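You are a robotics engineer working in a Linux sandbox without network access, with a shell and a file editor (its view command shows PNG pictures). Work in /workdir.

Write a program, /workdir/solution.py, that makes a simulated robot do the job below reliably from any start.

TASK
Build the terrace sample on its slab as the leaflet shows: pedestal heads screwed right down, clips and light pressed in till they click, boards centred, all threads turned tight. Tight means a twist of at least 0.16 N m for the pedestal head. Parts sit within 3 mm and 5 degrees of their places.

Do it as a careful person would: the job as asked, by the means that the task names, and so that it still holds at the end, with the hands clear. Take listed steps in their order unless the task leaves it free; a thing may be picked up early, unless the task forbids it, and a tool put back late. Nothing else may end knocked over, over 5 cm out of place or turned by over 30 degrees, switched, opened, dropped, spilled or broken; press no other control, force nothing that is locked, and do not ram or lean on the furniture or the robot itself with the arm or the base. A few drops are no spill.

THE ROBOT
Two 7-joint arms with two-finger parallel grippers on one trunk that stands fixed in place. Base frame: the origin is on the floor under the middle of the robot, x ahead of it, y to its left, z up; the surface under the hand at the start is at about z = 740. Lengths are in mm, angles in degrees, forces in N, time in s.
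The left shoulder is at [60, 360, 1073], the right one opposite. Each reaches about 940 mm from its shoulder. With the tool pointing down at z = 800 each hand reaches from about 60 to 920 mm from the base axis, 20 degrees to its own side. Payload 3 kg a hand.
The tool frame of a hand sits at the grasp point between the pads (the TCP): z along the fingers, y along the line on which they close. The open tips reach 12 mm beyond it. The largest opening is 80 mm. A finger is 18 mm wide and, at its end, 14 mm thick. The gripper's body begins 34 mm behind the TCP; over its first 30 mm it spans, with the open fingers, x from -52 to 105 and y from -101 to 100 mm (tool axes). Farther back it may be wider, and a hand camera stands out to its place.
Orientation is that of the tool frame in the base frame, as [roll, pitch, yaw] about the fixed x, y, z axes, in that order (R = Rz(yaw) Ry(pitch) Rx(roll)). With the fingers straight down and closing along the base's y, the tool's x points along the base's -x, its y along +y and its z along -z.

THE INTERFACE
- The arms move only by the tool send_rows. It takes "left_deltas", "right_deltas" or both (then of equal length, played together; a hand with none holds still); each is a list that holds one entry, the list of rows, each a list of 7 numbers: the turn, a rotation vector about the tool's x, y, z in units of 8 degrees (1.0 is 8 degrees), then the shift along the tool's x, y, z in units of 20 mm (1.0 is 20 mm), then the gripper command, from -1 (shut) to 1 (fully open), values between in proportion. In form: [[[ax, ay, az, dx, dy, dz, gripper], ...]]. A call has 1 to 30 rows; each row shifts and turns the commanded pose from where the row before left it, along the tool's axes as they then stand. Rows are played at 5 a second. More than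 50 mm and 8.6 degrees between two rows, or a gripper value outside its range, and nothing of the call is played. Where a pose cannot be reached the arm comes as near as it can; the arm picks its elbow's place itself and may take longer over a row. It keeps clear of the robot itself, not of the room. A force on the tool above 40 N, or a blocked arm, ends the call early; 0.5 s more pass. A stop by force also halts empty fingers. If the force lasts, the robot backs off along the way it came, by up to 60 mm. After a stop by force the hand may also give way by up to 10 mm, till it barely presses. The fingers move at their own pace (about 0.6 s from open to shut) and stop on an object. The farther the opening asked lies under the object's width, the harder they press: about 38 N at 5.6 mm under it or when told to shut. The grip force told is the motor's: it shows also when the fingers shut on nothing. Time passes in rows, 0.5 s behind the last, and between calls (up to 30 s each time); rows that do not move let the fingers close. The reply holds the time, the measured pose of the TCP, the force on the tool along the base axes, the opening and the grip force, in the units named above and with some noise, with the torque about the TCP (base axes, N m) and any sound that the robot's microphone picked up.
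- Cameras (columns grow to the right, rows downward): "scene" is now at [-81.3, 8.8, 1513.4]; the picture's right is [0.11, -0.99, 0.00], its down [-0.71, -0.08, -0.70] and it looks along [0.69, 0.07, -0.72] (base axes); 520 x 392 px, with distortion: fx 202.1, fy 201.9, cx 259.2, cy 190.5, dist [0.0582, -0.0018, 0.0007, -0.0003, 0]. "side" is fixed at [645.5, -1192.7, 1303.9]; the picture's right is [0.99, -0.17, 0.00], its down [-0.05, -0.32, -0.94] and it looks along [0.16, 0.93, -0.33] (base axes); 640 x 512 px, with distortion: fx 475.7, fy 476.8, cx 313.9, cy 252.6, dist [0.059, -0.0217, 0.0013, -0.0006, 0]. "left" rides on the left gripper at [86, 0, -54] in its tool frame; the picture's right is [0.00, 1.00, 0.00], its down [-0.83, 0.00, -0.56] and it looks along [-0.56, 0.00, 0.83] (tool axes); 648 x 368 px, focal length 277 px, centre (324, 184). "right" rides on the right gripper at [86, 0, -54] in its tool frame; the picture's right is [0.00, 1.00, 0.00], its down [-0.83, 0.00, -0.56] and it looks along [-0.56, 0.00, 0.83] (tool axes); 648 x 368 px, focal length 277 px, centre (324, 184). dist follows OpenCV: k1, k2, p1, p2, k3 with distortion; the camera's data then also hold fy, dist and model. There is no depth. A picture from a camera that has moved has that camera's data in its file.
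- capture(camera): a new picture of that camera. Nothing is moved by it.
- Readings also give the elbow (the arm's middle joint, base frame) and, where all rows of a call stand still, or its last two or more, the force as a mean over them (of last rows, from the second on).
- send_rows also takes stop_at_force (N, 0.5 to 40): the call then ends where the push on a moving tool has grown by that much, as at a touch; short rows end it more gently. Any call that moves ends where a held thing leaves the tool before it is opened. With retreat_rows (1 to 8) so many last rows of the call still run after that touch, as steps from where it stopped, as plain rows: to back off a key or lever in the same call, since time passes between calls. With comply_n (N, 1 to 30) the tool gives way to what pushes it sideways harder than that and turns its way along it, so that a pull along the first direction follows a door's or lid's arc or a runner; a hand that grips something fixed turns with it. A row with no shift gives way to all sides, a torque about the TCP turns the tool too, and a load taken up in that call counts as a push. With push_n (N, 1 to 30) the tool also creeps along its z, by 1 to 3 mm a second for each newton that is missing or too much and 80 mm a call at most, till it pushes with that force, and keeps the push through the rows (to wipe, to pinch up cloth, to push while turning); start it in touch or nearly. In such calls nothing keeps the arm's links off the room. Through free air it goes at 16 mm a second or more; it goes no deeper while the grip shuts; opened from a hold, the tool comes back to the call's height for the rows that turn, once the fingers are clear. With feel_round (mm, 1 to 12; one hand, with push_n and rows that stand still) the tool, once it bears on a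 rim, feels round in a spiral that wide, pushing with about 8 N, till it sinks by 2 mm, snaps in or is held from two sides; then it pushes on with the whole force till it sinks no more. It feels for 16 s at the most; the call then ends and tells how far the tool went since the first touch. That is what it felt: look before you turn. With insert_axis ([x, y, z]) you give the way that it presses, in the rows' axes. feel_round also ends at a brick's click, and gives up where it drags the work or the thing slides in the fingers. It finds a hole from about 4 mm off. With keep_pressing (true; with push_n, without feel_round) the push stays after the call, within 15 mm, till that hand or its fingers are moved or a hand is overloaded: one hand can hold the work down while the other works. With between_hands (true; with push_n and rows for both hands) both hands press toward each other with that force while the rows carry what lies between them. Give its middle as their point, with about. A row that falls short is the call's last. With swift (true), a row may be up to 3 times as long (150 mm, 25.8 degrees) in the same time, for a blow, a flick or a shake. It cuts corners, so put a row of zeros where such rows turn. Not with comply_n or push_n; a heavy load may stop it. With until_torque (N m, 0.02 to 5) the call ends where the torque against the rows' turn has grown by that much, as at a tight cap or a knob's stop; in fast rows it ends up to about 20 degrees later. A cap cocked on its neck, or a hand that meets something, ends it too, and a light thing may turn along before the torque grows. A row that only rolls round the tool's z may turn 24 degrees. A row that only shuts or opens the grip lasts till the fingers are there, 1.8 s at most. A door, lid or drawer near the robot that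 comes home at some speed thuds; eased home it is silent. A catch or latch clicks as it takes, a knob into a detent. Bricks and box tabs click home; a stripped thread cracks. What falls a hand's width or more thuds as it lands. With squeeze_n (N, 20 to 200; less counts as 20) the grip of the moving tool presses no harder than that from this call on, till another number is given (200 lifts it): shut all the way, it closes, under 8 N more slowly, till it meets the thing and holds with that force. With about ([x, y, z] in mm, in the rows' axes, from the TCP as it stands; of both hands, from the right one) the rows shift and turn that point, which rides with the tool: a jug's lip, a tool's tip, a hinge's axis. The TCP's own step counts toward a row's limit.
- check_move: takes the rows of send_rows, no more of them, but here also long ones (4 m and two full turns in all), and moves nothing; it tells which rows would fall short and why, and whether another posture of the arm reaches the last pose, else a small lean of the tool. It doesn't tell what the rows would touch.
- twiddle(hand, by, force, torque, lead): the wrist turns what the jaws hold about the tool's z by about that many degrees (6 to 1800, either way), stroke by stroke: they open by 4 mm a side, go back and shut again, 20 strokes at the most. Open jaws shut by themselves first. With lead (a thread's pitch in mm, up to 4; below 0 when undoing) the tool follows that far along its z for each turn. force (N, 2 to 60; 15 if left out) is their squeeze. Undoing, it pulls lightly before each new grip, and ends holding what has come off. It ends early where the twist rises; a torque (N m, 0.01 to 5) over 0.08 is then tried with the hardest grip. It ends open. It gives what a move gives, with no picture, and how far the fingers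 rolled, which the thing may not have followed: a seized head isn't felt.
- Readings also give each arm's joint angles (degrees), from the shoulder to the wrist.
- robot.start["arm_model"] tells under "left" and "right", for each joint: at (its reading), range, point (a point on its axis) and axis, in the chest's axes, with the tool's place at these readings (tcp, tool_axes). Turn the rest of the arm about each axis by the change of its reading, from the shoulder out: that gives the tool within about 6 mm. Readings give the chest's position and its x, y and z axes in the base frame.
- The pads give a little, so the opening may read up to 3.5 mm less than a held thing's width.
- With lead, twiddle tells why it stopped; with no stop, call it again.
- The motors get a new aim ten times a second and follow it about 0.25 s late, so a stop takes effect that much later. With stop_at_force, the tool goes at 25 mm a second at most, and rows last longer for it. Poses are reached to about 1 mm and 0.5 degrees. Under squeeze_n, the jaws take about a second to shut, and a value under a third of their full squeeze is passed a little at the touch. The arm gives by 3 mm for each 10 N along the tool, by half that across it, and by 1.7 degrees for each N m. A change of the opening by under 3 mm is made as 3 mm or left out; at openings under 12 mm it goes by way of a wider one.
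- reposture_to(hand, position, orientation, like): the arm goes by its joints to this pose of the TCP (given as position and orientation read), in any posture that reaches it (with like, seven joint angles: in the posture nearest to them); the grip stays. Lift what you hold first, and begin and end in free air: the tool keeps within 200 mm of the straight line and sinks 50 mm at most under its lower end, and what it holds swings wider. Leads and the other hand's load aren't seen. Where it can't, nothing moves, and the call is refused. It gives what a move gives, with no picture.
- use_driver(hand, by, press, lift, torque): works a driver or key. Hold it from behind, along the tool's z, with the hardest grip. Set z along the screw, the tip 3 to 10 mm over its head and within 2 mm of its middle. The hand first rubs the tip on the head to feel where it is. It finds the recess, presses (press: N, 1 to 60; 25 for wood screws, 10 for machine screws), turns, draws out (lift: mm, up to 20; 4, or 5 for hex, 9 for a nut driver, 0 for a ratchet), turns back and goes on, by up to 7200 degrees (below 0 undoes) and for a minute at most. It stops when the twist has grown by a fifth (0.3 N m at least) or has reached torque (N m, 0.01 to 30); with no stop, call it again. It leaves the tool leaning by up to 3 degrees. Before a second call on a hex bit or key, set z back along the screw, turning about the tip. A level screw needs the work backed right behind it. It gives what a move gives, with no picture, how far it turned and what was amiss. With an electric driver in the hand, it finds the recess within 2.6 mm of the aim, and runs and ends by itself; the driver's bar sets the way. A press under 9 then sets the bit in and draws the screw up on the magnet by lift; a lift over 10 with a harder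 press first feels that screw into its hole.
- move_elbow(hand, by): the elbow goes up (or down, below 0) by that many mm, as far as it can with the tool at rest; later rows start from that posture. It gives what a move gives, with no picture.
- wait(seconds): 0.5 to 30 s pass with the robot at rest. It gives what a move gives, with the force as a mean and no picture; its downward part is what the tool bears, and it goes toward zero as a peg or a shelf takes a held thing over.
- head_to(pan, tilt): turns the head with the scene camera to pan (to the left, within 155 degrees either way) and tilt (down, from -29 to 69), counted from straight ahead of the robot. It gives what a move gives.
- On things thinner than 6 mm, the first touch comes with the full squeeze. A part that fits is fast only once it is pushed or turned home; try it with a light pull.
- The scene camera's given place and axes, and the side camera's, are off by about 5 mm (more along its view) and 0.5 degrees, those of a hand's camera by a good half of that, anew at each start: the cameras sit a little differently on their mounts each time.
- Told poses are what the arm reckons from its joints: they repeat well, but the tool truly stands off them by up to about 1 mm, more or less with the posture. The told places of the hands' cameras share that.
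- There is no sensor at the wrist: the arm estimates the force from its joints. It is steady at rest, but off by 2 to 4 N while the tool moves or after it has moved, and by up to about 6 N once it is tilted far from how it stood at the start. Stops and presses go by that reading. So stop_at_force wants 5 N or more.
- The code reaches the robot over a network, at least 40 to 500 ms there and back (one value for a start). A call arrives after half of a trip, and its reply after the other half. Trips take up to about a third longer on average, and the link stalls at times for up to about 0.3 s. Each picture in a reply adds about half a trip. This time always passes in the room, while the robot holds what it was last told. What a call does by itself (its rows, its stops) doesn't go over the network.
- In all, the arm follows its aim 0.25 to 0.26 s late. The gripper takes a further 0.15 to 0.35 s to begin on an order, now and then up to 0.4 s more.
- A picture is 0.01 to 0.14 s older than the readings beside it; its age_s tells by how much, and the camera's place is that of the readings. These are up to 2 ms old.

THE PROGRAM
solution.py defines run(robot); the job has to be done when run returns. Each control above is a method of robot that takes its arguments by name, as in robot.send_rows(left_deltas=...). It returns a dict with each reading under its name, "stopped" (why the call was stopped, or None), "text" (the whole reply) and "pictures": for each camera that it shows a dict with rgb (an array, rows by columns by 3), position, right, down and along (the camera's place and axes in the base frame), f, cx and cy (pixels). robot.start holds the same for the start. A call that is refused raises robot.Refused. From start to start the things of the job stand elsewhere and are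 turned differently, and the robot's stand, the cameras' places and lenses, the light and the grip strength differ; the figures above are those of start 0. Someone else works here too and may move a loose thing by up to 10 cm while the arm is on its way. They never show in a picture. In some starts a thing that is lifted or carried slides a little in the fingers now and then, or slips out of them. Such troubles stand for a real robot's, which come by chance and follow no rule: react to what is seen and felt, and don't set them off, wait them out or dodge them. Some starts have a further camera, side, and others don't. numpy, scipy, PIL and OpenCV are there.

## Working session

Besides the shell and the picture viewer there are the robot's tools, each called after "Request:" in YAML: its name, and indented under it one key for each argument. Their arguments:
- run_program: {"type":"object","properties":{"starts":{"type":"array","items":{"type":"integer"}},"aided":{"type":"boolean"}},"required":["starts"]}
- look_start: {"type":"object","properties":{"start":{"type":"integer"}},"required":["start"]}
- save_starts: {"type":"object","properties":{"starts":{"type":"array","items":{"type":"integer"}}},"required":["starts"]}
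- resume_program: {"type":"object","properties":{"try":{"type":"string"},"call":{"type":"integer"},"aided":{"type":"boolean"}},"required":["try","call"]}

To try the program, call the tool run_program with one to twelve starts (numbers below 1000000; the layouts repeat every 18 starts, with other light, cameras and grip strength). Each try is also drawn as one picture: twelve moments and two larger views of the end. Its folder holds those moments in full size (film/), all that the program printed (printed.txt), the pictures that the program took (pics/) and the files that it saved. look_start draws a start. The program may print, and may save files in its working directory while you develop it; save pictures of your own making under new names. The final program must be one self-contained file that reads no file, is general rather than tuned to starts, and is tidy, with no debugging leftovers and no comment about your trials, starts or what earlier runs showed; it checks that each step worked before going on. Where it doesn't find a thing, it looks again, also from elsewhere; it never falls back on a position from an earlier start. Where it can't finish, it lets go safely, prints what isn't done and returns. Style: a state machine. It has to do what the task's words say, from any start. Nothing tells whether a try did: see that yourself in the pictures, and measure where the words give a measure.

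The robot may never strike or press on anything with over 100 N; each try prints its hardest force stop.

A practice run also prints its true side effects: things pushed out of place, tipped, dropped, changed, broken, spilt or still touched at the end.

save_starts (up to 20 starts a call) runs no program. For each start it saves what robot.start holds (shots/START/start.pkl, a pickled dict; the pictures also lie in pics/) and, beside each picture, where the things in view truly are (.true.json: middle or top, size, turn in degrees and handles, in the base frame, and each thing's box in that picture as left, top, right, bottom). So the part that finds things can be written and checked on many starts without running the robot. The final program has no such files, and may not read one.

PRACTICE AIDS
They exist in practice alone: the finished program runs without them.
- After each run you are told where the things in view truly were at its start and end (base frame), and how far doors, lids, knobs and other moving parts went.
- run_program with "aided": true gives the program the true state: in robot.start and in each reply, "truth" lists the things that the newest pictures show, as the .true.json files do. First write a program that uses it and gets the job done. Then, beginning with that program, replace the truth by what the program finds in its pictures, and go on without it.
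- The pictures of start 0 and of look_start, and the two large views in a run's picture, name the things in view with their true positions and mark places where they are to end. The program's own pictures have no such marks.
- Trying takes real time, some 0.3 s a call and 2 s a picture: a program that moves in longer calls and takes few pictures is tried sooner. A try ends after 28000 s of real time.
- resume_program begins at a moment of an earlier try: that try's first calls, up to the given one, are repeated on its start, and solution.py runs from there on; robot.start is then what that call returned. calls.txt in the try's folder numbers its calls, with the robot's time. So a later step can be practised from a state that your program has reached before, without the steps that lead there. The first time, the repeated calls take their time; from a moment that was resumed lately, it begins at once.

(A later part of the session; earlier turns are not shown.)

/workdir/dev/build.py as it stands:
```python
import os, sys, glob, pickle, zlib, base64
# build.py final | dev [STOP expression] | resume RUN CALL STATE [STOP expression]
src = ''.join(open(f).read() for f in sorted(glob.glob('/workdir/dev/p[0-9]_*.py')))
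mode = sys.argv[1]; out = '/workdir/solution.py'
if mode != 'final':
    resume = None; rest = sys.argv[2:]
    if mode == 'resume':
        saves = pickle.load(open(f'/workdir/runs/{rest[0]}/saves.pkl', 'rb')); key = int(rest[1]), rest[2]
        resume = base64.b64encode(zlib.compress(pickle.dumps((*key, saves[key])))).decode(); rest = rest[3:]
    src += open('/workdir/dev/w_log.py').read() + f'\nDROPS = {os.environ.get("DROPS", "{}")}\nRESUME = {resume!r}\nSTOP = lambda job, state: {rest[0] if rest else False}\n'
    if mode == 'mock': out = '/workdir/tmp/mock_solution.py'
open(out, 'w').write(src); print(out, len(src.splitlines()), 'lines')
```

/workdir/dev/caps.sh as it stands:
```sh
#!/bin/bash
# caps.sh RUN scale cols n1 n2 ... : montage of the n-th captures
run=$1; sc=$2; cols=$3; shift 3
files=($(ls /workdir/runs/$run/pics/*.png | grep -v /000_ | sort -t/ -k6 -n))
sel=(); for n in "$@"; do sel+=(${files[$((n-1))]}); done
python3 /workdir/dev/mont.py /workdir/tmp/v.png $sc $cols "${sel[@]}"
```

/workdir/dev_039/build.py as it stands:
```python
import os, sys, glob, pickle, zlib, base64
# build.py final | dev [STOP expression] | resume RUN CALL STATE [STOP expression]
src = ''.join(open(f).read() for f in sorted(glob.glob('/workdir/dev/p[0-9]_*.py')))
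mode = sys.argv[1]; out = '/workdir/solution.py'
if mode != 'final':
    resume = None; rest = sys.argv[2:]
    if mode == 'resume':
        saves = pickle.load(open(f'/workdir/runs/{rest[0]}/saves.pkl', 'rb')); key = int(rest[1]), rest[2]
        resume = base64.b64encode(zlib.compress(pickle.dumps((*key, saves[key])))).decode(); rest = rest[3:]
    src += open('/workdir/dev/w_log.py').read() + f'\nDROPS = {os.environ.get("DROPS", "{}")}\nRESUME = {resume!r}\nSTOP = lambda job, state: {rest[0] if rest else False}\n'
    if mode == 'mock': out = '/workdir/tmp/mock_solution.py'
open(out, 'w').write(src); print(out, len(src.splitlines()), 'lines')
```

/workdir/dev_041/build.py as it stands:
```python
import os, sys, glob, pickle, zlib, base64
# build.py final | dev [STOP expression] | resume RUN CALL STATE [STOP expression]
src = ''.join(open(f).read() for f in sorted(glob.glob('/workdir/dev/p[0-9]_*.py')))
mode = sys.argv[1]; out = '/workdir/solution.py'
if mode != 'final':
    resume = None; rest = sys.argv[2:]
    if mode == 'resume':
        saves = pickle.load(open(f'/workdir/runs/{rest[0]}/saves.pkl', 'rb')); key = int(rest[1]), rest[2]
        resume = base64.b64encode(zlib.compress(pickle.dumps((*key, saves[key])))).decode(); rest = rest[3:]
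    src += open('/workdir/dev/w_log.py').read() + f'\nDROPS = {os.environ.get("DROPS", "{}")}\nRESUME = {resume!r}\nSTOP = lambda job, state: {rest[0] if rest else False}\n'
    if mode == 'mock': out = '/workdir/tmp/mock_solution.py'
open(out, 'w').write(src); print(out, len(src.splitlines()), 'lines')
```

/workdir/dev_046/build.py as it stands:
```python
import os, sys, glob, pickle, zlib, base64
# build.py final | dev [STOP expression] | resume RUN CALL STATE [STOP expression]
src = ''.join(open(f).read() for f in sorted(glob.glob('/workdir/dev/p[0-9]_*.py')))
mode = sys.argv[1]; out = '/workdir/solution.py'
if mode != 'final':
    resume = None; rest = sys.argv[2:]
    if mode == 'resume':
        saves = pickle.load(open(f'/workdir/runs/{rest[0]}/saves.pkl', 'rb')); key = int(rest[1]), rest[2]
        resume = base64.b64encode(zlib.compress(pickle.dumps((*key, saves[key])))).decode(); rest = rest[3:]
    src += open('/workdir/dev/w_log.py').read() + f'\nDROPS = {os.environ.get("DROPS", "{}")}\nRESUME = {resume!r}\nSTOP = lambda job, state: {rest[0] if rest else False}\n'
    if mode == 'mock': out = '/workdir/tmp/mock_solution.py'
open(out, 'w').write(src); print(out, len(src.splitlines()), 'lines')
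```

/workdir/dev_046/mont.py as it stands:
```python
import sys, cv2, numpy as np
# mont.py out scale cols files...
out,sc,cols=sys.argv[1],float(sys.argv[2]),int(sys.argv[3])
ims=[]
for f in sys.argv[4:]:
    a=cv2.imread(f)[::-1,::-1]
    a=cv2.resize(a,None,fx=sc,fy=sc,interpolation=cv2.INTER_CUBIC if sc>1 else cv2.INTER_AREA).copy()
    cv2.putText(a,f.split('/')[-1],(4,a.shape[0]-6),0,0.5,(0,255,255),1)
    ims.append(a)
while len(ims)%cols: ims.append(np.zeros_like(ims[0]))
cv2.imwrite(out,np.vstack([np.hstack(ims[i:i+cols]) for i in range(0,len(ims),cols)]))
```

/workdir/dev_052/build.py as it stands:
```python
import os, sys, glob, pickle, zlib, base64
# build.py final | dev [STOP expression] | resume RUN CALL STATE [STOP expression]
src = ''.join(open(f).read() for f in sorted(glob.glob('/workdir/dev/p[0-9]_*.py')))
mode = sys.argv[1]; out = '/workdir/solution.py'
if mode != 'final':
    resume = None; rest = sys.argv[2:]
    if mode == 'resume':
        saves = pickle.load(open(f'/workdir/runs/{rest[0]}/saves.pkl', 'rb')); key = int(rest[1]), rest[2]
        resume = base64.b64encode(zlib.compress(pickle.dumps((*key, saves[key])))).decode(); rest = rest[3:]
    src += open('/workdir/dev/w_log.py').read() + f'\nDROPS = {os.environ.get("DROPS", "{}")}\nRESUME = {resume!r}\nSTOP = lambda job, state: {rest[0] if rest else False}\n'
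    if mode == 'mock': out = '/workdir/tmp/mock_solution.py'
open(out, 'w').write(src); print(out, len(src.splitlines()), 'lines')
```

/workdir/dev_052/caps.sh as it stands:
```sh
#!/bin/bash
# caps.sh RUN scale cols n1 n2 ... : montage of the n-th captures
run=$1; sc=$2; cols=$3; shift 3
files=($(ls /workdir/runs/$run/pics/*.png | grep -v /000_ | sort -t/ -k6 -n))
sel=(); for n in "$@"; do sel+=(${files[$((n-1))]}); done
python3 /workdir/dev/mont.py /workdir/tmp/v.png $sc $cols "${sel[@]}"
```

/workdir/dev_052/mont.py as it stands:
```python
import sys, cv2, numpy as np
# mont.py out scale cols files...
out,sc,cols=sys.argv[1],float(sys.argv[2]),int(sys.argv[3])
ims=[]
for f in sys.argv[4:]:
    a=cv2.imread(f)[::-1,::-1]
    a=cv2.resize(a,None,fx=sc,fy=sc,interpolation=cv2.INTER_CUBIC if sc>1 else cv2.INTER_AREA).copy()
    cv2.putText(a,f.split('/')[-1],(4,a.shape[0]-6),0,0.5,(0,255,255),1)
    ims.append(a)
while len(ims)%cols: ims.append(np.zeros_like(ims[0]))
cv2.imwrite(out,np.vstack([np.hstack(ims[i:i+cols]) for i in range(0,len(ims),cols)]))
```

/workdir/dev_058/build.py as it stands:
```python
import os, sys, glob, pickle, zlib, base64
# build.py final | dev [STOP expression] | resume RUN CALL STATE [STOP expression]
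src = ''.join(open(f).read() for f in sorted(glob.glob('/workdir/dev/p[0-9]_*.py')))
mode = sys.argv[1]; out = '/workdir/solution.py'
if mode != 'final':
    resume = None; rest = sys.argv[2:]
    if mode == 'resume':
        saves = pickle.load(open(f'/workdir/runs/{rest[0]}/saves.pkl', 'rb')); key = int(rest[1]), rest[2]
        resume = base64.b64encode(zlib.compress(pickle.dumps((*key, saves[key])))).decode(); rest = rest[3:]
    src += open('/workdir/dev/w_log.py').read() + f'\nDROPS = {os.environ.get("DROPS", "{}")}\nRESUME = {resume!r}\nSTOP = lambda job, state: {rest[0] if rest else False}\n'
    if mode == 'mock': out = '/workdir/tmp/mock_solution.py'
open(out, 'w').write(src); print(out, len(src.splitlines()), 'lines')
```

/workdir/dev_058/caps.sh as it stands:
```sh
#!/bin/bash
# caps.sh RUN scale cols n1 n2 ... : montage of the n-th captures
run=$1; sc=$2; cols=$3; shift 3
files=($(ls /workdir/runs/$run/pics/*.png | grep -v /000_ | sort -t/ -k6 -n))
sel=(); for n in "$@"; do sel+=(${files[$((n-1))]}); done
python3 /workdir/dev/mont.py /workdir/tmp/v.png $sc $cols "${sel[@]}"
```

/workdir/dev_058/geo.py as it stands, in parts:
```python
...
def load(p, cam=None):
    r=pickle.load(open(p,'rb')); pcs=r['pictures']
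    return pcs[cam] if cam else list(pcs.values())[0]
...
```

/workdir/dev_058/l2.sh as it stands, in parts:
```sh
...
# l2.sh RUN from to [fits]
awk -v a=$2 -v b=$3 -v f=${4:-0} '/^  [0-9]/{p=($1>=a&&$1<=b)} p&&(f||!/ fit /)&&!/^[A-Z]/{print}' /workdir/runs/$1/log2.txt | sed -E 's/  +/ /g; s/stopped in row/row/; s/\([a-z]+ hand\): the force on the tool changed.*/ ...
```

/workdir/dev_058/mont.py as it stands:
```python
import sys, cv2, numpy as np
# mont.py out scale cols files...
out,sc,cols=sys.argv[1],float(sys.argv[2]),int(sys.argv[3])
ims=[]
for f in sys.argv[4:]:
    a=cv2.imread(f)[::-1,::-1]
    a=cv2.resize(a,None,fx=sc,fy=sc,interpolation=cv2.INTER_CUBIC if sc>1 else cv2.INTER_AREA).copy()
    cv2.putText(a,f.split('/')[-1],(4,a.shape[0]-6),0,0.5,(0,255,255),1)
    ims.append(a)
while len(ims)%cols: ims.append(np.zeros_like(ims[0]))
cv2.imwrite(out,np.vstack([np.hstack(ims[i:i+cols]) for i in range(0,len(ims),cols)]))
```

Request:
run_program:
  starts: [265,266,267,268,269,270,271,272,273,274,275,276]

```text
start 265: the program ran to its end; ended at 1059 s after 635 calls; force stops 0; side effects: none; picture: runs/058_start265/film.png
truly, at the start (base frame, mm): pedestal slab middle [734.0, 69.0, 766.0], turned -84.0 degrees; joist pad middle [712.0, -292.0, 744.0], turned -94.0 degrees; joist pad middle [656.0, -385.0, 744.0], turned -123.0 degrees; joist pad middle [775.0, -284.0, 744.0], turned -89.0 degrees; joist pad middle [777.0, -356.0, 744.0], turned -112.0 degrees; aluminium joist middle [878.0, 374.0, 752.0], turned 0.0 degrees; aluminium joist middle [877.0, -267.0, 752.0], turned 16.0 degrees; reeded teak board middle [595.0, 398.0, 750.0], turned -85.0 degrees; drilled teak board middle [804.0, 363.0, 750.0], turned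 -95.0 degrees; reeded teak board middle [709.0, 402.0, 750.0], turned -94.0 degrees; pedestal head middle [717.0, -144.0, 766.0], turned -91.0 degrees; pedestal head middle [693.0, -219.0, 766.0], turned -92.0 degrees; pedestal head middle [788.0, -140.0, 766.0], turned -89.0 degrees; pedestal head middle [785.0, -213.0, 766.0], turned -90.0 degrees; board clip middle [580.0, -142.0, 754.0], turned -91.0 degrees; board clip middle [579.0, -190.0, 754.0], turned -91.0 degrees
truly, at the end (base frame, mm): pedestal slab middle [718.0, 71.0, 766.0], turned -86.0 degrees; joist pad middle [811.0, -4.0, 807.0], turned -50.0 degrees; joist pad middle [801.0, 155.0, 807.0], turned -90.0 degrees; joist pad middle [625.0, 144.0, 807.0], turned -56.0 degrees; joist pad middle [635.0, -15.0, 807.0], turned -78.0 degrees; aluminium joist middle [713.0, 149.0, 823.0], turned 94.0 degrees; aluminium joist middle [723.0, -9.0, 823.0], turned -86.0 degrees; reeded teak board middle [783.0, 74.0, 846.0], turned -87.0 degrees; drilled teak board middle [717.0, 71.0, 846.0], turned -86.0 degrees; reeded teak board middle [652.0, 67.0, 846.0], turned -86.0 degrees; pedestal head middle [801.0, 156.0, 804.0], turned -71.0 degrees; pedestal head middle [811.0, -4.0, 804.0], turned -57.0 degrees; pedestal head middle [626.0, 145.0, 804.0], turned -58.0 degrees; pedestal head middle [636.0, -15.0, 804.0], turned -62.0 degrees; board clip middle [778.0, 154.0, 837.0], turned -72.0 degrees; board clip middle [657.0, -13.0, 837.0], turned -88.0 degrees
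CARRY: the pad left the fingers
CARRY: the board left the fingers

start 266: the program ran to its end; ended at 958 s after 574 calls; force stops 0; side effects: none; picture: runs/058_start266/film.png
truly, at the start (base frame, mm): pedestal slab middle [742.0, 54.0, 766.0], turned -92.0 degrees; joist pad middle [696.0, -280.0, 744.0], turned -87.0 degrees; joist pad middle [645.0, -391.0, 744.0], turned -86.0 degrees; joist pad middle [784.0, -299.0, 744.0], turned -87.0 degrees; joist pad middle [815.0, -406.0, 744.0], turned -98.0 degrees; aluminium joist middle [837.0, 334.0, 752.0], turned -1.0 degrees; aluminium joist middle [887.0, -251.0, 752.0], turned -11.0 degrees; reeded teak board middle [578.0, 396.0, 750.0], turned -90.0 degrees; drilled teak board middle [765.0, 371.0, 750.0], turned -92.0 degrees; reeded teak board middle [653.0, 341.0, 750.0], turned -90.0 degrees; pedestal head middle [706.0, -138.0, 766.0], turned -76.0 degrees; pedestal head middle [693.0, -213.0, 766.0], turned -94.0 degrees; pedestal head middle [790.0, -131.0, 766.0], turned -99.0 degrees; pedestal head middle [776.0, -220.0, 766.0], turned -81.0 degrees; board clip middle [554.0, -138.0, 754.0], turned -80.0 degrees; board clip middle [562.0, -186.0, 754.0], turned -80.0 degrees
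truly, at the end (base frame, mm): pedestal slab middle [726.0, 52.0, 766.0], turned -92.0 degrees; joist pad middle [817.0, 128.0, 807.0], turned -45.0 degrees; joist pad middle [641.0, 135.0, 807.0], turned -44.0 degrees; joist pad middle [634.0, -24.0, 807.0], turned -59.0 degrees; joist pad middle [810.0, -32.0, 807.0], turned -69.0 degrees; aluminium joist middle [728.0, 131.0, 823.0], turned 88.0 degrees; aluminium joist middle [722.0, -27.0, 823.0], turned -92.0 degrees; reeded teak board middle [791.0, 51.0, 846.0], turned -92.0 degrees; drilled teak board middle [725.0, 53.0, 846.0], turned -92.0 degrees; reeded teak board middle [659.0, 55.0, 846.0], turned -93.0 degrees; pedestal head middle [817.0, 128.0, 804.0], turned -36.0 degrees; pedestal head middle [641.0, 135.0, 804.0], turned -67.0 degrees; pedestal head middle [635.0, -24.0, 804.0], turned -90.0 degrees; pedestal head middle [811.0, -31.0, 804.0], turned -47.0 degrees; board clip middle [662.0, 134.0, 837.0], turned -67.0 degrees; board clip middle [728.0, 131.0, 837.0], turned -68.0 degrees

start 267: the program ran to its end; ended at 904 s after 570 calls; force stops 0; side effects: none; picture: runs/058_start267/film.png
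truly, at the start (base frame, mm): pedestal slab middle [748.0, 60.0, 766.0], turned -87.0 degrees; joist pad middle [697.0, -296.0, 744.0], turned -113.0 degrees; joist pad middle [680.0, -396.0, 744.0], turned -116.0 degrees; joist pad middle [796.0, -280.0, 744.0], turned -91.0 degrees; joist pad middle [783.0, -348.0, 744.0], turned -54.0 degrees; aluminium joist middle [865.0, 399.0, 752.0], turned 8.0 degrees; aluminium joist middle [884.0, -267.0, 752.0], turned 12.0 degrees; reeded teak board middle [583.0, 390.0, 750.0], turned -87.0 degrees; drilled teak board middle [772.0, 367.0, 750.0], turned -95.0 degrees; reeded teak board middle [676.0, 385.0, 750.0], turned -85.0 degrees; pedestal head middle [710.0, -131.0, 766.0], turned -79.0 degrees; pedestal head middle [705.0, -222.0, 766.0], turned -98.0 degrees; pedestal head middle [786.0, -125.0, 766.0], turned -90.0 degrees; pedestal head middle [791.0, -213.0, 766.0], turned -93.0 degrees; board clip middle [564.0, -120.0, 754.0], turned -89.0 degrees; board clip middle [565.0, -168.0, 754.0], turned -89.0 degrees
truly, at the end (base frame, mm): pedestal slab middle [729.0, 56.0, 766.0], turned -90.0 degrees; joist pad middle [641.0, 136.0, 807.0], turned -83.0 degrees; joist pad middle [816.0, 136.0, 807.0], turned -85.0 degrees; joist pad middle [816.0, -23.0, 807.0], turned -75.0 degrees; joist pad middle [640.0, -23.0, 807.0], turned -25.0 degrees; aluminium joist middle [728.0, 135.0, 823.0], turned 90.0 degrees; aluminium joist middle [728.0, -23.0, 823.0], turned -90.0 degrees; reeded teak board middle [662.0, 57.0, 846.0], turned -90.0 degrees; drilled teak board middle [728.0, 57.0, 846.0], turned -90.0 degrees; reeded teak board middle [794.0, 56.0, 846.0], turned -90.0 degrees; pedestal head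 middle [817.0, 136.0, 804.0], turned -48.0 degrees; pedestal head middle [641.0, 136.0, 804.0], turned -49.0 degrees; pedestal head middle [641.0, -24.0, 804.0], turned -73.0 degrees; pedestal head middle [817.0, -24.0, 804.0], turned -66.0 degrees; board clip middle [662.0, 135.0, 837.0], turned -72.0 degrees; board clip middle [794.0, -23.0, 837.0], turned -89.0 degrees

start 268: the program ran to its end; ended at 936 s after 556 calls; force stops 0; side effects: none; picture: runs/058_start268/film.png
truly, at the start (base frame, mm): pedestal slab middle [739.0, 55.0, 766.0], turned -88.0 degrees; joist pad middle [702.0, -295.0, 744.0], turned -92.0 degrees; joist pad middle [695.0, -390.0, 744.0], turned -111.0 degrees; joist pad middle [762.0, -289.0, 744.0], turned -77.0 degrees; joist pad middle [781.0, -399.0, 744.0], turned -77.0 degrees; aluminium joist middle [864.0, 410.0, 752.0], turned 5.0 degrees; aluminium joist middle [849.0, -255.0, 752.0], turned -1.0 degrees; reeded teak board middle [589.0, 402.0, 750.0], turned -98.0 degrees; drilled teak board middle [758.0, 333.0, 750.0], turned -92.0 degrees; reeded teak board middle [680.0, 365.0, 750.0], turned -90.0 degrees; pedestal head middle [702.0, -130.0, 766.0], turned -90.0 degrees; pedestal head middle [702.0, -213.0, 766.0], turned -90.0 degrees; pedestal head middle [772.0, -137.0, 766.0], turned -88.0 degrees; pedestal head middle [782.0, -215.0, 766.0], turned -91.0 degrees; board clip middle [585.0, -151.0, 754.0], turned -99.0 degrees; board clip middle [578.0, -198.0, 754.0], turned -99.0 degrees
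truly, at the end (base frame, mm): pedestal slab middle [718.0, 57.0, 766.0], turned -90.0 degrees; joist pad middle [629.0, 135.0, 807.0], turned -61.0 degrees; joist pad middle [806.0, -22.0, 807.0], turned -80.0 degrees; joist pad middle [630.0, -23.0, 807.0], turned -62.0 degrees; joist pad middle [805.0, 137.0, 807.0], turned -46.0 degrees; aluminium joist middle [717.0, 136.0, 823.0], turned 90.0 degrees; aluminium joist middle [718.0, -22.0, 823.0], turned -90.0 degrees; reeded teak board middle [783.0, 57.0, 846.0], turned -89.0 degrees; drilled teak board middle [717.0, 56.0, 846.0], turned -89.0 degrees; reeded teak board middle [651.0, 57.0, 846.0], turned -90.0 degrees; pedestal head middle [805.0, 138.0, 804.0], turned -77.0 degrees; pedestal head middle [807.0, -22.0, 804.0], turned -56.0 degrees; pedestal head middle [630.0, 136.0, 804.0], turned -59.0 degrees; pedestal head middle [631.0, -24.0, 804.0], turned -63.0 degrees; board clip middle [783.0, 137.0, 837.0], turned -83.0 degrees; board clip middle [717.0, 136.0, 837.0], turned -83.0 degrees

start 269: the program ran to its end; ended at 1075 s after 634 calls; force stops 0; side effects: none; picture: runs/058_start269/film.png
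truly, at the start (base frame, mm): pedestal slab middle [746.0, 76.0, 766.0], turned -94.0 degrees; joist pad middle [714.0, -293.0, 744.0], turned -90.0 degrees; joist pad middle [706.0, -362.0, 744.0], turned -105.0 degrees; joist pad middle [790.0, -287.0, 744.0], turned -87.0 degrees; joist pad middle [869.0, -357.0, 744.0], turned -69.0 degrees; aluminium joist middle [861.0, 377.0, 752.0], turned 3.0 degrees; aluminium joist middle [859.0, -211.0, 752.0], turned -5.0 degrees; reeded teak board middle [591.0, 409.0, 750.0], turned -93.0 degrees; drilled teak board middle [769.0, 378.0, 750.0], turned -88.0 degrees; reeded teak board middle [680.0, 365.0, 750.0], turned -90.0 degrees; pedestal head middle [638.0, -120.0, 766.0], turned -95.0 degrees; pedestal head middle [701.0, -218.0, 766.0], turned -77.0 degrees; pedestal head middle [781.0, -130.0, 766.0], turned -104.0 degrees; pedestal head middle [785.0, -213.0, 766.0], turned -90.0 degrees; board clip middle [576.0, -189.0, 754.0], turned -91.0 degrees; board clip middle [575.0, -237.0, 754.0], turned -91.0 degrees
truly, at the end (base frame, mm): pedestal slab middle [727.0, 72.0, 766.0], turned -95.0 degrees; joist pad middle [807.0, -16.0, 807.0], turned -81.0 degrees; joist pad middle [647.0, 159.0, 807.0], turned -51.0 degrees; joist pad middle [822.0, 143.0, 807.0], turned -47.0 degrees; joist pad middle [632.0, 1.0, 807.0], turned 16.0 degrees; aluminium joist middle [734.0, 151.0, 823.0], turned 85.0 degrees; aluminium joist middle [719.0, -7.0, 823.0], turned -95.0 degrees; reeded teak board middle [661.0, 77.0, 846.0], turned -95.0 degrees; drilled teak board middle [726.0, 72.0, 846.0], turned -95.0 degrees; reeded teak board middle [792.0, 66.0, 846.0], turned -95.0 degrees; pedestal head middle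 [632.0, 0.0, 804.0], turned -102.0 degrees; pedestal head middle [822.0, 143.0, 804.0], turned -53.0 degrees; pedestal head middle [647.0, 159.0, 804.0], turned -62.0 degrees; pedestal head middle [808.0, -16.0, 804.0], turned -66.0 degrees; board clip middle [653.0, -1.0, 837.0], turned -69.0 degrees; board clip middle [668.0, 157.0, 837.0], turned -53.0 degrees
SIGHT: the head isn't where it was

start 270: the program ran to its end; ended at 1025 s after 595 calls; force stops 0; side effects: none; picture: runs/058_start270/film.png
truly, at the start (base frame, mm): pedestal slab middle [715.0, 59.0, 766.0], turned -94.0 degrees; joist pad middle [710.0, -287.0, 744.0], turned -82.0 degrees; joist pad middle [723.0, -404.0, 744.0], turned -89.0 degrees; joist pad middle [784.0, -301.0, 744.0], turned -86.0 degrees; joist pad middle [799.0, -401.0, 744.0], turned -116.0 degrees; aluminium joist middle [851.0, 347.0, 752.0], turned 4.0 degrees; aluminium joist middle [893.0, -253.0, 752.0], turned 15.0 degrees; reeded teak board middle [590.0, 362.0, 750.0], turned -90.0 degrees; drilled teak board middle [772.0, 385.0, 750.0], turned -88.0 degrees; reeded teak board middle [682.0, 361.0, 750.0], turned -96.0 degrees; pedestal head middle [704.0, -135.0, 766.0], turned -83.0 degrees; pedestal head middle [703.0, -211.0, 766.0], turned -85.0 degrees; pedestal head middle [791.0, -140.0, 766.0], turned -85.0 degrees; pedestal head middle [785.0, -213.0, 766.0], turned -90.0 degrees; board clip middle [563.0, -150.0, 754.0], turned -80.0 degrees; board clip middle [571.0, -197.0, 754.0], turned -80.0 degrees
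truly, at the end (base frame, mm): pedestal slab middle [689.0, 61.0, 766.0], turned -95.0 degrees; joist pad middle [783.0, 133.0, 807.0], turned -41.0 degrees; joist pad middle [770.0, -26.0, 807.0], turned -64.0 degrees; joist pad middle [595.0, -12.0, 807.0], turned -61.0 degrees; joist pad middle [608.0, 147.0, 807.0], turned -76.0 degrees; aluminium joist middle [695.0, 141.0, 823.0], turned 85.0 degrees; aluminium joist middle [682.0, -18.0, 823.0], turned -95.0 degrees; reeded teak board middle [754.0, 56.0, 846.0], turned -95.0 degrees; drilled teak board middle [688.0, 60.0, 846.0], turned -95.0 degrees; reeded teak board middle [622.0, 67.0, 846.0], turned -95.0 degrees; pedestal head middle [783.0, 133.0, 804.0], turned -45.0 degrees; pedestal head middle [595.0, -12.0, 804.0], turned -58.0 degrees; pedestal head middle [608.0, 148.0, 804.0], turned -63.0 degrees; pedestal head middle [771.0, -26.0, 804.0], turned -68.0 degrees; marker light middle [688.0, 60.0, 858.0], turned -52.0 degrees; clip holder middle [601.0, -223.0, 746.0], turned -80.0 degrees

start 271: the program ran to its end; ended at 1150 s after 674 calls; force stops 1, the hardest at 40 N; side effects: none; picture: runs/058_start271/film.png
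truly, at the start (base frame, mm): pedestal slab middle [718.0, 64.0, 766.0], turned -92.0 degrees; joist pad middle [705.0, -290.0, 744.0], turned -90.0 degrees; joist pad middle [709.0, -371.0, 744.0], turned -94.0 degrees; joist pad middle [767.0, -300.0, 744.0], turned -90.0 degrees; joist pad middle [799.0, -408.0, 744.0], turned -88.0 degrees; aluminium joist middle [852.0, 325.0, 752.0], turned -3.0 degrees; aluminium joist middle [895.0, -266.0, 752.0], turned -13.0 degrees; reeded teak board middle [601.0, 379.0, 750.0], turned -88.0 degrees; drilled teak board middle [779.0, 372.0, 750.0], turned -92.0 degrees; reeded teak board middle [686.0, 390.0, 750.0], turned -90.0 degrees; pedestal head middle [714.0, -133.0, 766.0], turned -92.0 degrees; pedestal head middle [710.0, -219.0, 766.0], turned -88.0 degrees; pedestal head middle [790.0, -140.0, 766.0], turned -95.0 degrees; pedestal head middle [785.0, -213.0, 766.0], turned -90.0 degrees; board clip middle [589.0, -177.0, 754.0], turned -102.0 degrees; board clip middle [579.0, -224.0, 754.0], turned -102.0 degrees
truly, at the end (base frame, mm): pedestal slab middle [699.0, 63.0, 766.0], turned -93.0 degrees; joist pad middle [790.0, 139.0, 807.0], turned -43.0 degrees; joist pad middle [615.0, 147.0, 807.0], turned -52.0 degrees; joist pad middle [607.0, -12.0, 807.0], turned -63.0 degrees; joist pad middle [782.0, -21.0, 807.0], turned -67.0 degrees; aluminium joist middle [703.0, 142.0, 823.0], turned 87.0 degrees; aluminium joist middle [694.0, -16.0, 823.0], turned -93.0 degrees; reeded teak board middle [764.0, 60.0, 846.0], turned -93.0 degrees; drilled teak board middle [698.0, 63.0, 846.0], turned -93.0 degrees; reeded teak board middle [633.0, 67.0, 846.0], turned -93.0 degrees; pedestal head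 middle [791.0, 139.0, 804.0], turned -14.0 degrees; pedestal head middle [615.0, 148.0, 804.0], turned -43.0 degrees; pedestal head middle [607.0, -12.0, 804.0], turned -70.0 degrees; pedestal head middle [783.0, -21.0, 804.0], turned -61.0 degrees; board clip middle [769.0, 139.0, 837.0], turned -76.0 degrees; board clip middle [703.0, 142.0, 837.0], turned -59.0 degrees
GRASP: the left arm was stopped: stopped in row 4 (left hand): the force on the tool passed its limit at 40 N (the readings are from after the stop); the commanded pose is now the measured one
RECOVER: the head left the fingers
CARRY: the head left the fingers
CARRY: the light left the fingers

start 272: the program ran to its end; ended at 912 s after 584 calls; force stops 0; side effects: none; picture: runs/058_start272/film.png
truly, at the start (base frame, mm): pedestal slab middle [736.0, 66.0, 766.0], turned -87.0 degrees; joist pad middle [706.0, -294.0, 744.0], turned -79.0 degrees; joist pad middle [661.0, -375.0, 744.0], turned -97.0 degrees; joist pad middle [777.0, -294.0, 744.0], turned -115.0 degrees; joist pad middle [812.0, -383.0, 744.0], turned -81.0 degrees; aluminium joist middle [855.0, 420.0, 752.0], turned 11.0 degrees; aluminium joist middle [855.0, -225.0, 752.0], turned -2.0 degrees; reeded teak board middle [594.0, 373.0, 750.0], turned -92.0 degrees; drilled teak board middle [769.0, 377.0, 750.0], turned -90.0 degrees; reeded teak board middle [680.0, 396.0, 750.0], turned -92.0 degrees; pedestal head middle [712.0, -117.0, 766.0], turned -92.0 degrees; pedestal head middle [708.0, -194.0, 766.0], turned -94.0 degrees; pedestal head middle [785.0, -130.0, 766.0], turned -90.0 degrees; pedestal head middle [783.0, -208.0, 766.0], turned -93.0 degrees; board clip middle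 [583.0, -144.0, 754.0], turned -87.0 degrees; board clip middle [586.0, -192.0, 754.0], turned -87.0 degrees
truly, at the end (base frame, mm): pedestal slab middle [717.0, 65.0, 766.0], turned -90.0 degrees; joist pad middle [805.0, -15.0, 807.0], turned -64.0 degrees; joist pad middle [805.0, 144.0, 807.0], turned -66.0 degrees; joist pad middle [629.0, -15.0, 807.0], turned -85.0 degrees; joist pad middle [629.0, 144.0, 807.0], turned -26.0 degrees; aluminium joist middle [717.0, 144.0, 823.0], turned 90.0 degrees; aluminium joist middle [717.0, -14.0, 823.0], turned -90.0 degrees; reeded teak board middle [782.0, 65.0, 846.0], turned -90.0 degrees; drilled teak board middle [716.0, 64.0, 846.0], turned -90.0 degrees; reeded teak board middle [650.0, 64.0, 846.0], turned -90.0 degrees; pedestal head middle [805.0, 145.0, 804.0], turned -60.0 degrees; pedestal head middle [629.0, 145.0, 804.0], turned -53.0 degrees; pedestal head middle [630.0, -15.0, 804.0], turned -61.0 degrees; pedestal head middle [806.0, -15.0, 804.0], turned -61.0 degrees; board clip middle [782.0, 144.0, 837.0], turned -72.0 degrees; board clip middle [716.0, 144.0, 837.0], turned -72.0 degrees
GRASP: the jaws didn't close on the pad
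LOWER: the clip doesn't go into its place

start 273: the program ran to its end; ended at 1013 s after 563 calls; force stops 0; side effects: none; picture: runs/058_start273/film.png
truly, at the start (base frame, mm): pedestal slab middle [708.0, 61.0, 766.0], turned -91.0 degrees; joist pad middle [715.0, -288.0, 744.0], turned -83.0 degrees; joist pad middle [706.0, -366.0, 744.0], turned -97.0 degrees; joist pad middle [790.0, -297.0, 744.0], turned -87.0 degrees; joist pad middle [795.0, -371.0, 744.0], turned -82.0 degrees; aluminium joist middle [868.0, 398.0, 752.0], turned 2.0 degrees; aluminium joist middle [893.0, -237.0, 752.0], turned 11.0 degrees; reeded teak board middle [577.0, 337.0, 750.0], turned -92.0 degrees; drilled teak board middle [765.0, 377.0, 750.0], turned -84.0 degrees; reeded teak board middle [667.0, 411.0, 750.0], turned -90.0 degrees; pedestal head middle [711.0, -122.0, 766.0], turned -81.0 degrees; pedestal head middle [706.0, -200.0, 766.0], turned -79.0 degrees; pedestal head middle [808.0, -119.0, 766.0], turned -93.0 degrees; pedestal head middle [783.0, -215.0, 766.0], turned -105.0 degrees; board clip middle [576.0, -168.0, 754.0], turned -95.0 degrees; board clip middle [571.0, -216.0, 754.0], turned -95.0 degrees
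truly, at the end (base frame, mm): pedestal slab middle [683.0, 60.0, 766.0], turned -92.0 degrees; joist pad middle [773.0, 138.0, 807.0], turned -39.0 degrees; joist pad middle [598.0, 143.0, 807.0], turned -53.0 degrees; joist pad middle [593.0, -17.0, 807.0], turned -58.0 degrees; joist pad middle [768.0, -23.0, 807.0], turned -54.0 degrees; aluminium joist middle [686.0, 141.0, 823.0], turned 88.0 degrees; aluminium joist middle [682.0, -19.0, 823.0], turned -92.0 degrees; reeded teak board middle [751.0, 59.0, 846.0], turned -92.0 degrees; drilled teak board middle [683.0, 60.0, 846.0], turned -92.0 degrees; reeded teak board middle [618.0, 63.0, 846.0], turned -92.0 degrees; pedestal head middle [774.0, 138.0, 804.0], turned -34.0 degrees; pedestal head middle [598.0, 143.0, 804.0], turned -31.0 degrees; pedestal head middle [593.0, -17.0, 804.0], turned -159.0 degrees; pedestal head middle [769.0, -22.0, 804.0], turned -75.0 degrees; board clip middle [686.0, 141.0, 837.0], turned -64.0 degrees; board clip middle [616.0, -17.0, 837.0], turned -67.0 degrees

start 274: the program ran to its end; ended at 1671 s after 780 calls; force stops 0; side effects: none; picture: runs/058_start274/film.png
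truly, at the start (base frame, mm): pedestal slab middle [740.0, 82.0, 766.0], turned -87.0 degrees; joist pad middle [721.0, -293.0, 744.0], turned -93.0 degrees; joist pad middle [590.0, -385.0, 744.0], turned -94.0 degrees; joist pad middle [780.0, -290.0, 744.0], turned -90.0 degrees; joist pad middle [668.0, -393.0, 744.0], turned -84.0 degrees; aluminium joist middle [857.0, 349.0, 752.0], turned -8.0 degrees; aluminium joist middle [931.0, -218.0, 752.0], turned 16.0 degrees; reeded teak board middle [584.0, 406.0, 750.0], turned -92.0 degrees; drilled teak board middle [770.0, 370.0, 750.0], turned -90.0 degrees; reeded teak board middle [686.0, 388.0, 750.0], turned -89.0 degrees; pedestal head middle [702.0, -142.0, 766.0], turned -85.0 degrees; pedestal head middle [704.0, -221.0, 766.0], turned -98.0 degrees; pedestal head middle [787.0, -137.0, 766.0], turned -86.0 degrees; pedestal head middle [789.0, -223.0, 766.0], turned -94.0 degrees; board clip middle [571.0, -155.0, 754.0], turned -87.0 degrees; board clip middle [574.0, -203.0, 754.0], turned -87.0 degrees
truly, at the end (base frame, mm): pedestal slab middle [670.0, 82.0, 766.0], turned -88.0 degrees; joist pad middle [580.0, 158.0, 807.0], turned -61.0 degrees; joist pad middle [585.0, -2.0, 807.0], turned -77.0 degrees; joist pad middle [755.0, 165.0, 807.0], turned -57.0 degrees; joist pad middle [761.0, 5.0, 807.0], turned -52.0 degrees; aluminium joist middle [668.0, 162.0, 823.0], turned 92.0 degrees; aluminium joist middle [923.0, -217.0, 758.0], turned 13.0 degrees; reeded teak board middle [584.0, 406.0, 750.0], turned -92.0 degrees; drilled teak board middle [770.0, 370.0, 750.0], turned -90.0 degrees; reeded teak board middle [686.0, 388.0, 750.0], turned -89.0 degrees; pedestal head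 middle [755.0, 165.0, 804.0], turned -61.0 degrees; pedestal head middle [579.0, 159.0, 804.0], turned -58.0 degrees; pedestal head middle [586.0, -1.0, 804.0], turned -54.0 degrees; pedestal head middle [761.0, 5.0, 804.0], turned -69.0 degrees; board clip middle [571.0, -155.0, 754.0], turned -87.0 degrees; board clip middle [574.0, -203.0, 754.0], turned -87.0 degrees
FIND_FALLEN: no joist is to be seen
FIND_FALLEN: no joist is to be seen
FIND_FALLEN: no joist is to be seen
Not done: joist, clip, clip, clip, clip, clip, clip, board, board, drilled board, light

start 275: the program ran to its end; ended at 1086 s after 622 calls; force stops 2, the hardest at 40 N; side effects: none; picture: runs/058_start275/film.png
truly, at the start (base frame, mm): pedestal slab middle [738.0, 57.0, 766.0], turned -89.0 degrees; joist pad middle [689.0, -286.0, 744.0], turned -85.0 degrees; joist pad middle [593.0, -388.0, 744.0], turned -77.0 degrees; joist pad middle [754.0, -299.0, 744.0], turned -84.0 degrees; joist pad middle [685.0, -358.0, 744.0], turned -105.0 degrees; aluminium joist middle [941.0, 368.0, 752.0], turned -36.0 degrees; aluminium joist middle [855.0, -242.0, 752.0], turned 1.0 degrees; reeded teak board middle [566.0, 365.0, 750.0], turned -90.0 degrees; drilled teak board middle [784.0, 333.0, 750.0], turned -84.0 degrees; reeded teak board middle [643.0, 390.0, 750.0], turned -88.0 degrees; pedestal head middle [710.0, -123.0, 766.0], turned -92.0 degrees; pedestal head middle [694.0, -217.0, 766.0], turned -85.0 degrees; pedestal head middle [788.0, -133.0, 766.0], turned -88.0 degrees; pedestal head middle [781.0, -219.0, 766.0], turned -94.0 degrees; board clip middle [576.0, -122.0, 754.0], turned -88.0 degrees; board clip middle [577.0, -170.0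, 754.0], turned -88.0 degrees
truly, at the end (base frame, mm): pedestal slab middle [718.0, 56.0, 766.0], turned -91.0 degrees; joist pad middle [807.0, 134.0, 807.0], turned 20.0 degrees; joist pad middle [803.0, -26.0, 807.0], turned -66.0 degrees; joist pad middle [627.0, -21.0, 807.0], turned -34.0 degrees; joist pad middle [632.0, 137.0, 807.0], turned -61.0 degrees; aluminium joist middle [719.0, 135.0, 823.0], turned -91.0 degrees; aluminium joist middle [715.0, -23.0, 823.0], turned -91.0 degrees; reeded teak board middle [782.0, 54.0, 846.0], turned -91.0 degrees; drilled teak board middle [716.0, 56.0, 846.0], turned -91.0 degrees; reeded teak board middle [651.0, 57.0, 846.0], turned -91.0 degrees; pedestal head middle [808.0, 134.0, 804.0], turned -67.0 degrees; pedestal head middle [632.0, 138.0, 804.0], turned -53.0 degrees; pedestal head middle [628.0, -22.0, 804.0], turned -74.0 degrees; pedestal head middle [804.0, -26.0, 804.0], turned -69.0 degrees; board clip middle [653.0, 137.0, 837.0], turned -74.0 degrees; board clip middle [719.0, 135.0, 837.0], turned -73.0 degrees
GRASP: the left arm was stopped: stopped in row 4 (left hand): the force on the tool passed its limit at 40 N (the readings are from after the stop); the commanded pose is now the measured one
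GRASP: the jaws didn't close on the pad
LOWER: the board doesn't go into its place
RETURN_SLAB: the left arm was stopped: stopped in row 11 (left hand): the force on the tool passed its limit at 40 N (the readings are from after the stop); the commanded pose is now the measured one

start 276: the program ran to its end; ended at 1169 s after 597 calls; force stops 0; side effects: none; picture: runs/058_start276/film.png
truly, at the start (base frame, mm): pedestal slab middle [754.0, 62.0, 766.0], turned -92.0 degrees; joist pad middle [712.0, -299.0, 744.0], turned -80.0 degrees; joist pad middle [590.0, -364.0, 744.0], turned -87.0 degrees; joist pad middle [803.0, -290.0, 744.0], turned -95.0 degrees; joist pad middle [798.0, -387.0, 744.0], turned -120.0 degrees; aluminium joist middle [851.0, 410.0, 752.0], turned -1.0 degrees; aluminium joist middle [891.0, -260.0, 752.0], turned -18.0 degrees; reeded teak board middle [572.0, 361.0, 750.0], turned -91.0 degrees; drilled teak board middle [761.0, 359.0, 750.0], turned -93.0 degrees; reeded teak board middle [663.0, 392.0, 750.0], turned -96.0 degrees; pedestal head middle [696.0, -130.0, 766.0], turned -101.0 degrees; pedestal head middle [689.0, -224.0, 766.0], turned -86.0 degrees; pedestal head middle [795.0, -122.0, 766.0], turned -86.0 degrees; pedestal head middle [793.0, -215.0, 766.0], turned -94.0 degrees; board clip middle [568.0, -135.0, 754.0], turned -95.0 degrees; board clip middle [564.0, -182.0, 754.0], turned -95.0 degrees
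truly, at the end (base frame, mm): pedestal slab middle [733.0, 59.0, 766.0], turned -93.0 degrees; joist pad middle [649.0, 143.0, 807.0], turned -53.0 degrees; joist pad middle [640.0, -15.0, 807.0], turned -60.0 degrees; joist pad middle [825.0, 134.0, 807.0], turned 3.0 degrees; joist pad middle [815.0, -25.0, 807.0], turned -94.0 degrees; aluminium joist middle [736.0, 139.0, 823.0], turned 87.0 degrees; aluminium joist middle [727.0, -20.0, 823.0], turned -93.0 degrees; reeded teak board middle [797.0, 55.0, 846.0], turned -93.0 degrees; drilled teak board middle [731.0, 61.0, 846.0], turned -93.0 degrees; reeded teak board middle [665.0, 64.0, 846.0], turned -93.0 degrees; pedestal head middle [825.0, 134.0, 804.0], turned -63.0 degrees; pedestal head middle [649.0, 144.0, 804.0], turned -42.0 degrees; pedestal head middle [640.0, -16.0, 804.0], turned -77.0 degrees; pedestal head middle [816.0, -25.0, 804.0], turned -65.0 degrees; marker light middle [731.0, 61.0, 858.0], turned -99.0 degrees; clip holder middle [586.0, -216.0, 746.0], turned -95.0 degrees
CARRY: the pad left the fingers
```

```bash
cd /workdir && ls runs/058_start274 runs/058_start274/film | head -40; cat dev/ends.py; python3 - <<'E'
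import glob,json,numpy as np
fs=sorted(glob.glob('/workdir/runs/058_start274/pics/*.json'))
o=[]
for i,f in enumerate([f for f in fs if '/000_' not in f and 'true' not in f][:60]):
    p=json.load(open(f)); pos=np.array(p['position']); al=np.array(p['along']); t=(760-pos[2])/al[2]; q=pos+t*al
    o.append(f"{i+1}:{f.split('/')[-1][:5]}({q[0]:.0f},{q[1]:.0f})")
print(' '.join(o))
E
```

```text
runs/058_start274:
calls.txt
film
film.png
pics
printed.txt
solution.py

runs/058_start274/film:
00_0s.png
01_53s.png
02_103s.png
03_153s.png
04_242s.png
05_376s.png
06_583s.png
07_768s.png
08_953s.png
09_1117s.png
10_1379s.png
11_1671s.png
"""ends.py RUNPREFIX: montage of the last hand pictures of each try -> tmp/v.png"""
import sys, glob, cv2, numpy as np
tiles=[]
for d in sorted(glob.glob(f'/workdir/runs/{sys.argv[1]}_start*')):
    f=sorted(glob.glob(d+'/pics/*.png')+glob.glob(d+'/pics/*.jpg'))[-1]
    im=cv2.imread(f)[40:340,124:524]
    cv2.putText(im,d.split('start')[-1],(4,20),0,0.7,(0,255,255),2); tiles.append(im)
while len(tiles)%4: tiles.append(0*tiles[0])
cv2.imwrite('/workdir/tmp/v.png',np.vstack([np.hstack(tiles[i:i+4]) for i in range(0,len(tiles),4)]))
1:004_l(746,83) 2:006_l(748,78) 3:009_l(741,76) 4:013_r(746,81) 5:015_r(750,88) 6:018_r(740,89) 7:020_r(732,-282) 8:024_l(729,384) 9:041_r(676,87) 10:045_l(705,-147) 11:053_l(798,128) 12:094_l(785,159) 13:098_r(792,-220) 14:106_r(780,27) 15:145_r(791,21) 16:147_r(711,-219) 17:155_r(593,181) 18:192_r(602,181) 19:194_r(793,-134) 20:202_r(608,20) 21:238_r(612,17) 22:241_r(774,-294) 23:248_r(671,90) 24:258_l(671,83) 25:265_l(782,144) 26:274_l(786,157) 27:277_r(662,-395) 28:285_r(789,33) 29:294_r(791,20) 30:296_r(714,-298) 31:303_r(599,192) 32:312_r(604,183) 33:314_r(584,-391) 34:322_r(613,27) 35:330_r(613,17) 36:333_l(854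,358) 37:341_l(715,279) 38:349_l(710,173) 39:352_r(930,-217) 40:359_r(884,-227) 41:361_r(937,-214) 42:368_r(864,-227) 43:370_r(730,-281) 44:373_l(727,385) 45:375_l(676,34) 46:378_r(585,-230) 47:380_r(833,-299) 48:388_l(833,391) 49:391_r(676,-470) 50:394_l(691,102) 51:396_l(668,78) 52:399_l(666,85) 53:401_l(672,87) 54:403_l(714,89) 55:405_l(731,28) 56:407_l(670,13) 57:409_l(530,177) 58:411_l(545,119) 59:413_l(487,104) 60:417_r(636,-225)
```

```bash
cd /workdir && dev/caps.sh 058_start274 0.95 2 39 40 41 42; sed -n 305,335p runs/058_start274/calls.txt | tr '\n' ';'
```

```text
305 533.1 s capture;306 535.6 s send_rows;307 539.6 s send_rows;308 539.7 s capture;309 543.7 s send_rows;310 546.9 s send_rows;311 550.7 s send_rows;312 551.8 s send_rows;313 558.4 s send_rows;314 558.5 s capture;315 563.4 s send_rows;316 563.5 s capture;317 567.5 s send_rows;318 570.5 s send_rows;319 575.5 s send_rows;320 576.6 s send_rows;321 583.2 s send_rows;322 583.3 s capture;323 587.3 s send_rows;324 587.4 s capture;325 591.8 s send_rows;326 595.0 s send_rows;327 595.1 s capture;328 600.5 s send_rows;329 600.6 s capture;330 605.3 s send_rows;331 607.6 s send_rows;332 607.7 s capture;333 611.3 s send_rows;334 611.4 s capture;335 615.7 s send_rows;
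```

View /workdir/tmp/v.png

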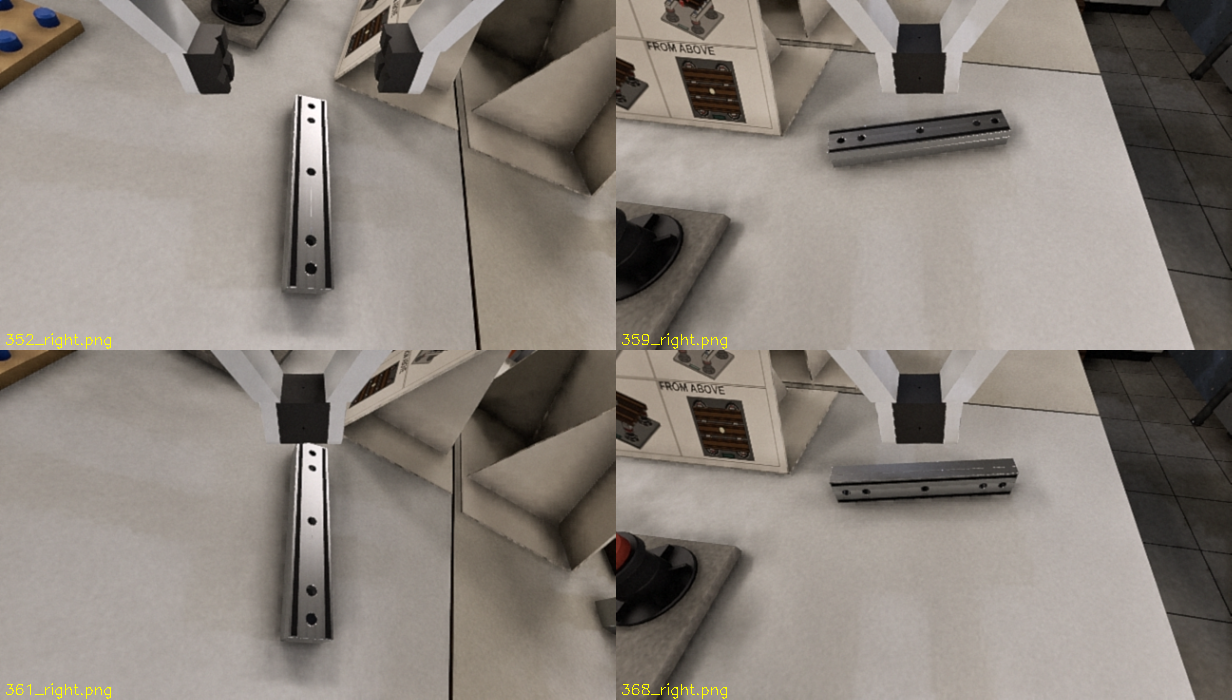

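```bash
cd /workdir && grep -l "DRAG" runs/*/log.txt | tr '\n' ' '; echo; for r in 052_start256 052_start257; do grep " DRAG " runs/$r/log2.txt | sed -E 's/  +/ /g; s/stopped in row/row/; s/\([a-z]+ hand\): the force on the tool changed.*/TOUCH/; s/; the commanded pose.*//' | cut -c1-190; grep -A2 "DRAG>" runs/$r/log.txt | cut -c1-200; done; python3 dev/build.py dev
```

```text
runs/011_start3/log.txt runs/012_start4/log.txt runs/012_start5/log.txt runs/013_start11/log.txt runs/019_start9/log.txt runs/021_start9/log.txt runs/022_start108/log.txt runs/022_start112/log.txt runs/022_start113/log.txt runs/026_start120/log.txt runs/026_start123/log.txt runs/032_start119/log.txt runs/033_start119/log.txt runs/038_start202/log.txt runs/040_start238/log.txt runs/040_start239/log.txt runs/044_start241/log.txt runs/051_start260/log.txt runs/052_start256/log.txt runs/052_start257/log.txt runs/054_start257/log.txt runs/057_start257/log.txt 
 312 DRAG t547.6 l n9 [449.6, 479.3, 1000.7] [-179.8, -0.2, -179.8] F[-0.9, -1.4, -1.3] Tz-0.11 w46.2 J[35, -29, -51, 148, -28, 54, 4] 
 313 DRAG t552.3 r n17 [905.6, -282.4, 909.1] [-165.0, -1.6, -74.1] F[1.1, -2.4, 0.3] Tz-0.19 w54.3 J[0, 65, 11, 45, -10, 56, -98] 
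 315 DRAG t556.6 r n15 [933.7, -215.8, 794.2] [-179.9, -44.9, 0.1] F[3.7, -2.3, -0.3] Tz0.1 w0.0 J[6, 79, 4, 47, -39, 11, -140] 
 316 DRAG t559.0 r n13 [933.6, -215.5, 778.9] [-179.8, -45.0, 0.1] F[3.1, -3.1, 3.3] Tz0.22 w0.0 J[6, 82, 4, 43, -38, 12, -141] ['row 10 TOUCH
 317 DRAG t562.8 r n16 [892.0, -225.8, 778.6] [-179.8, -45.7, 0.1] F[7.6, -3.7, 12.2] Tz0.08 w0.0 J[11, 70, -10, 66, -44, -1, -124] 
 318 DRAG t564.0 r n3 [889.1, -225.8, 799.8] [-179.8, -44.9, 0.1] F[3.5, -1.6, -0.8] Tz0.05 w0.0 J[10, 66, -8, 70, -45, 0, -125] 
 319 DRAG t570.5 r n30 [817.3, -239.0, 929.2] [-179.9, -0.1, -170.4] F[-0.8, -0.7, 0.1] Tz0.06 w0.0 J[14, 50, -8, 64, 7, 67, -3] 
[311] t570 DRAG>CHOOSE cpu1.0 | slab [669.2  82.5 739. ] err [-0.8 -0.5 -0.5] dyaw -0.1 tilt 0.0/0
[320] t570 CHOOSE>SIGHT cpu0.0 seat9 right joist [ 888.3 -227.9  739.6] Hold(height=1.2, roll=-18, pitch=0, cost=18, depth=5.0) turn 180 cost 25 
[320] t575 SIGHT>GRASP cpu0.2 joist [ 888.8 -228.3  739.6] err [-0.2 -0.3 -0.3] dyaw -0.2 tilt 0.0/0
 275 DRAG t518.3 r n11 [448.2, -479.1, 1000.6] [179.9, -0.1, 179.8] F[0.7, 0.2, -0.7] Tz0.04 w54.0 J[-7, -19, -10, 150, -4, 49, -14] 
 276 DRAG t523.0 l n20 [917.2, 416.2, 914.3] [163.7, -11.8, 55.5] F[0.3, 0.2, 0.2] Tz-0.09 w61.7 J[-9, 63, 9, 49, -9, 48, -127] 
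 278 DRAG t528.5 l n20 [936.4, 368.2, 792.3] [179.9, 34.9, -179.9] F[-0.3, -0.8, -0.2] Tz0.18 w0.0 J[5, 76, -10, 50, 18, 20, -9] 
 279 DRAG t531.1 l n13 [936.9, 368.4, 779.5] [179.8, 34.9, -179.9] F[1.5, -1.0, 0.6] Tz0.05 w0.0 J[5, 79, -10, 47, 17, 20, -8] ['row 10 TOUCH
 280 DRAG t535.0 l n16 [894.5, 367.6, 779.4] [179.8, 35.7, -179.9] F[4.2, -0.4, 10.7] Tz0.23 w0.0 J[5, 67, -6, 70, 19, 8, -14] 
 281 DRAG t536.3 l n3 [891.6, 367.7, 799.2] [179.8, 34.9, -179.9] F[0.0, -0.8, 1.2] Tz0.09 w0.0 J[5, 63, -6, 73, 19, 9, -13] 
 282 DRAG t538.8 l n9 [824.6, 366.5, 928.7] [-179.9, -0.1, -179.4] F[1.0, -1.2, 0.5] Tz-0.05 w0.0 J[8, 50, -14, 65, 11, 67, -5] 
[274] t539 DRAG>CHOOSE cpu1.1 | slab [677.   57.4 738.8] err [-0.   0.4 -0.7] dyaw 0.6 tilt 0.0/0
[283] t539 CHOOSE>SIGHT cpu0.0 seat8 left joist [898.4 367.2 739.5] Hold(height=2.2, roll=-14, pitch=-12, cost=26, depth=5.0) turn 0 cost 37 
[283] t543 SIGHT>GRASP cpu0.2 joist [899.1 367.  739.5] err [ 0.1 -0.  -0.5] dyaw 0.5 tilt 0.0/0
/workdir/solution.py 2080 lines
```

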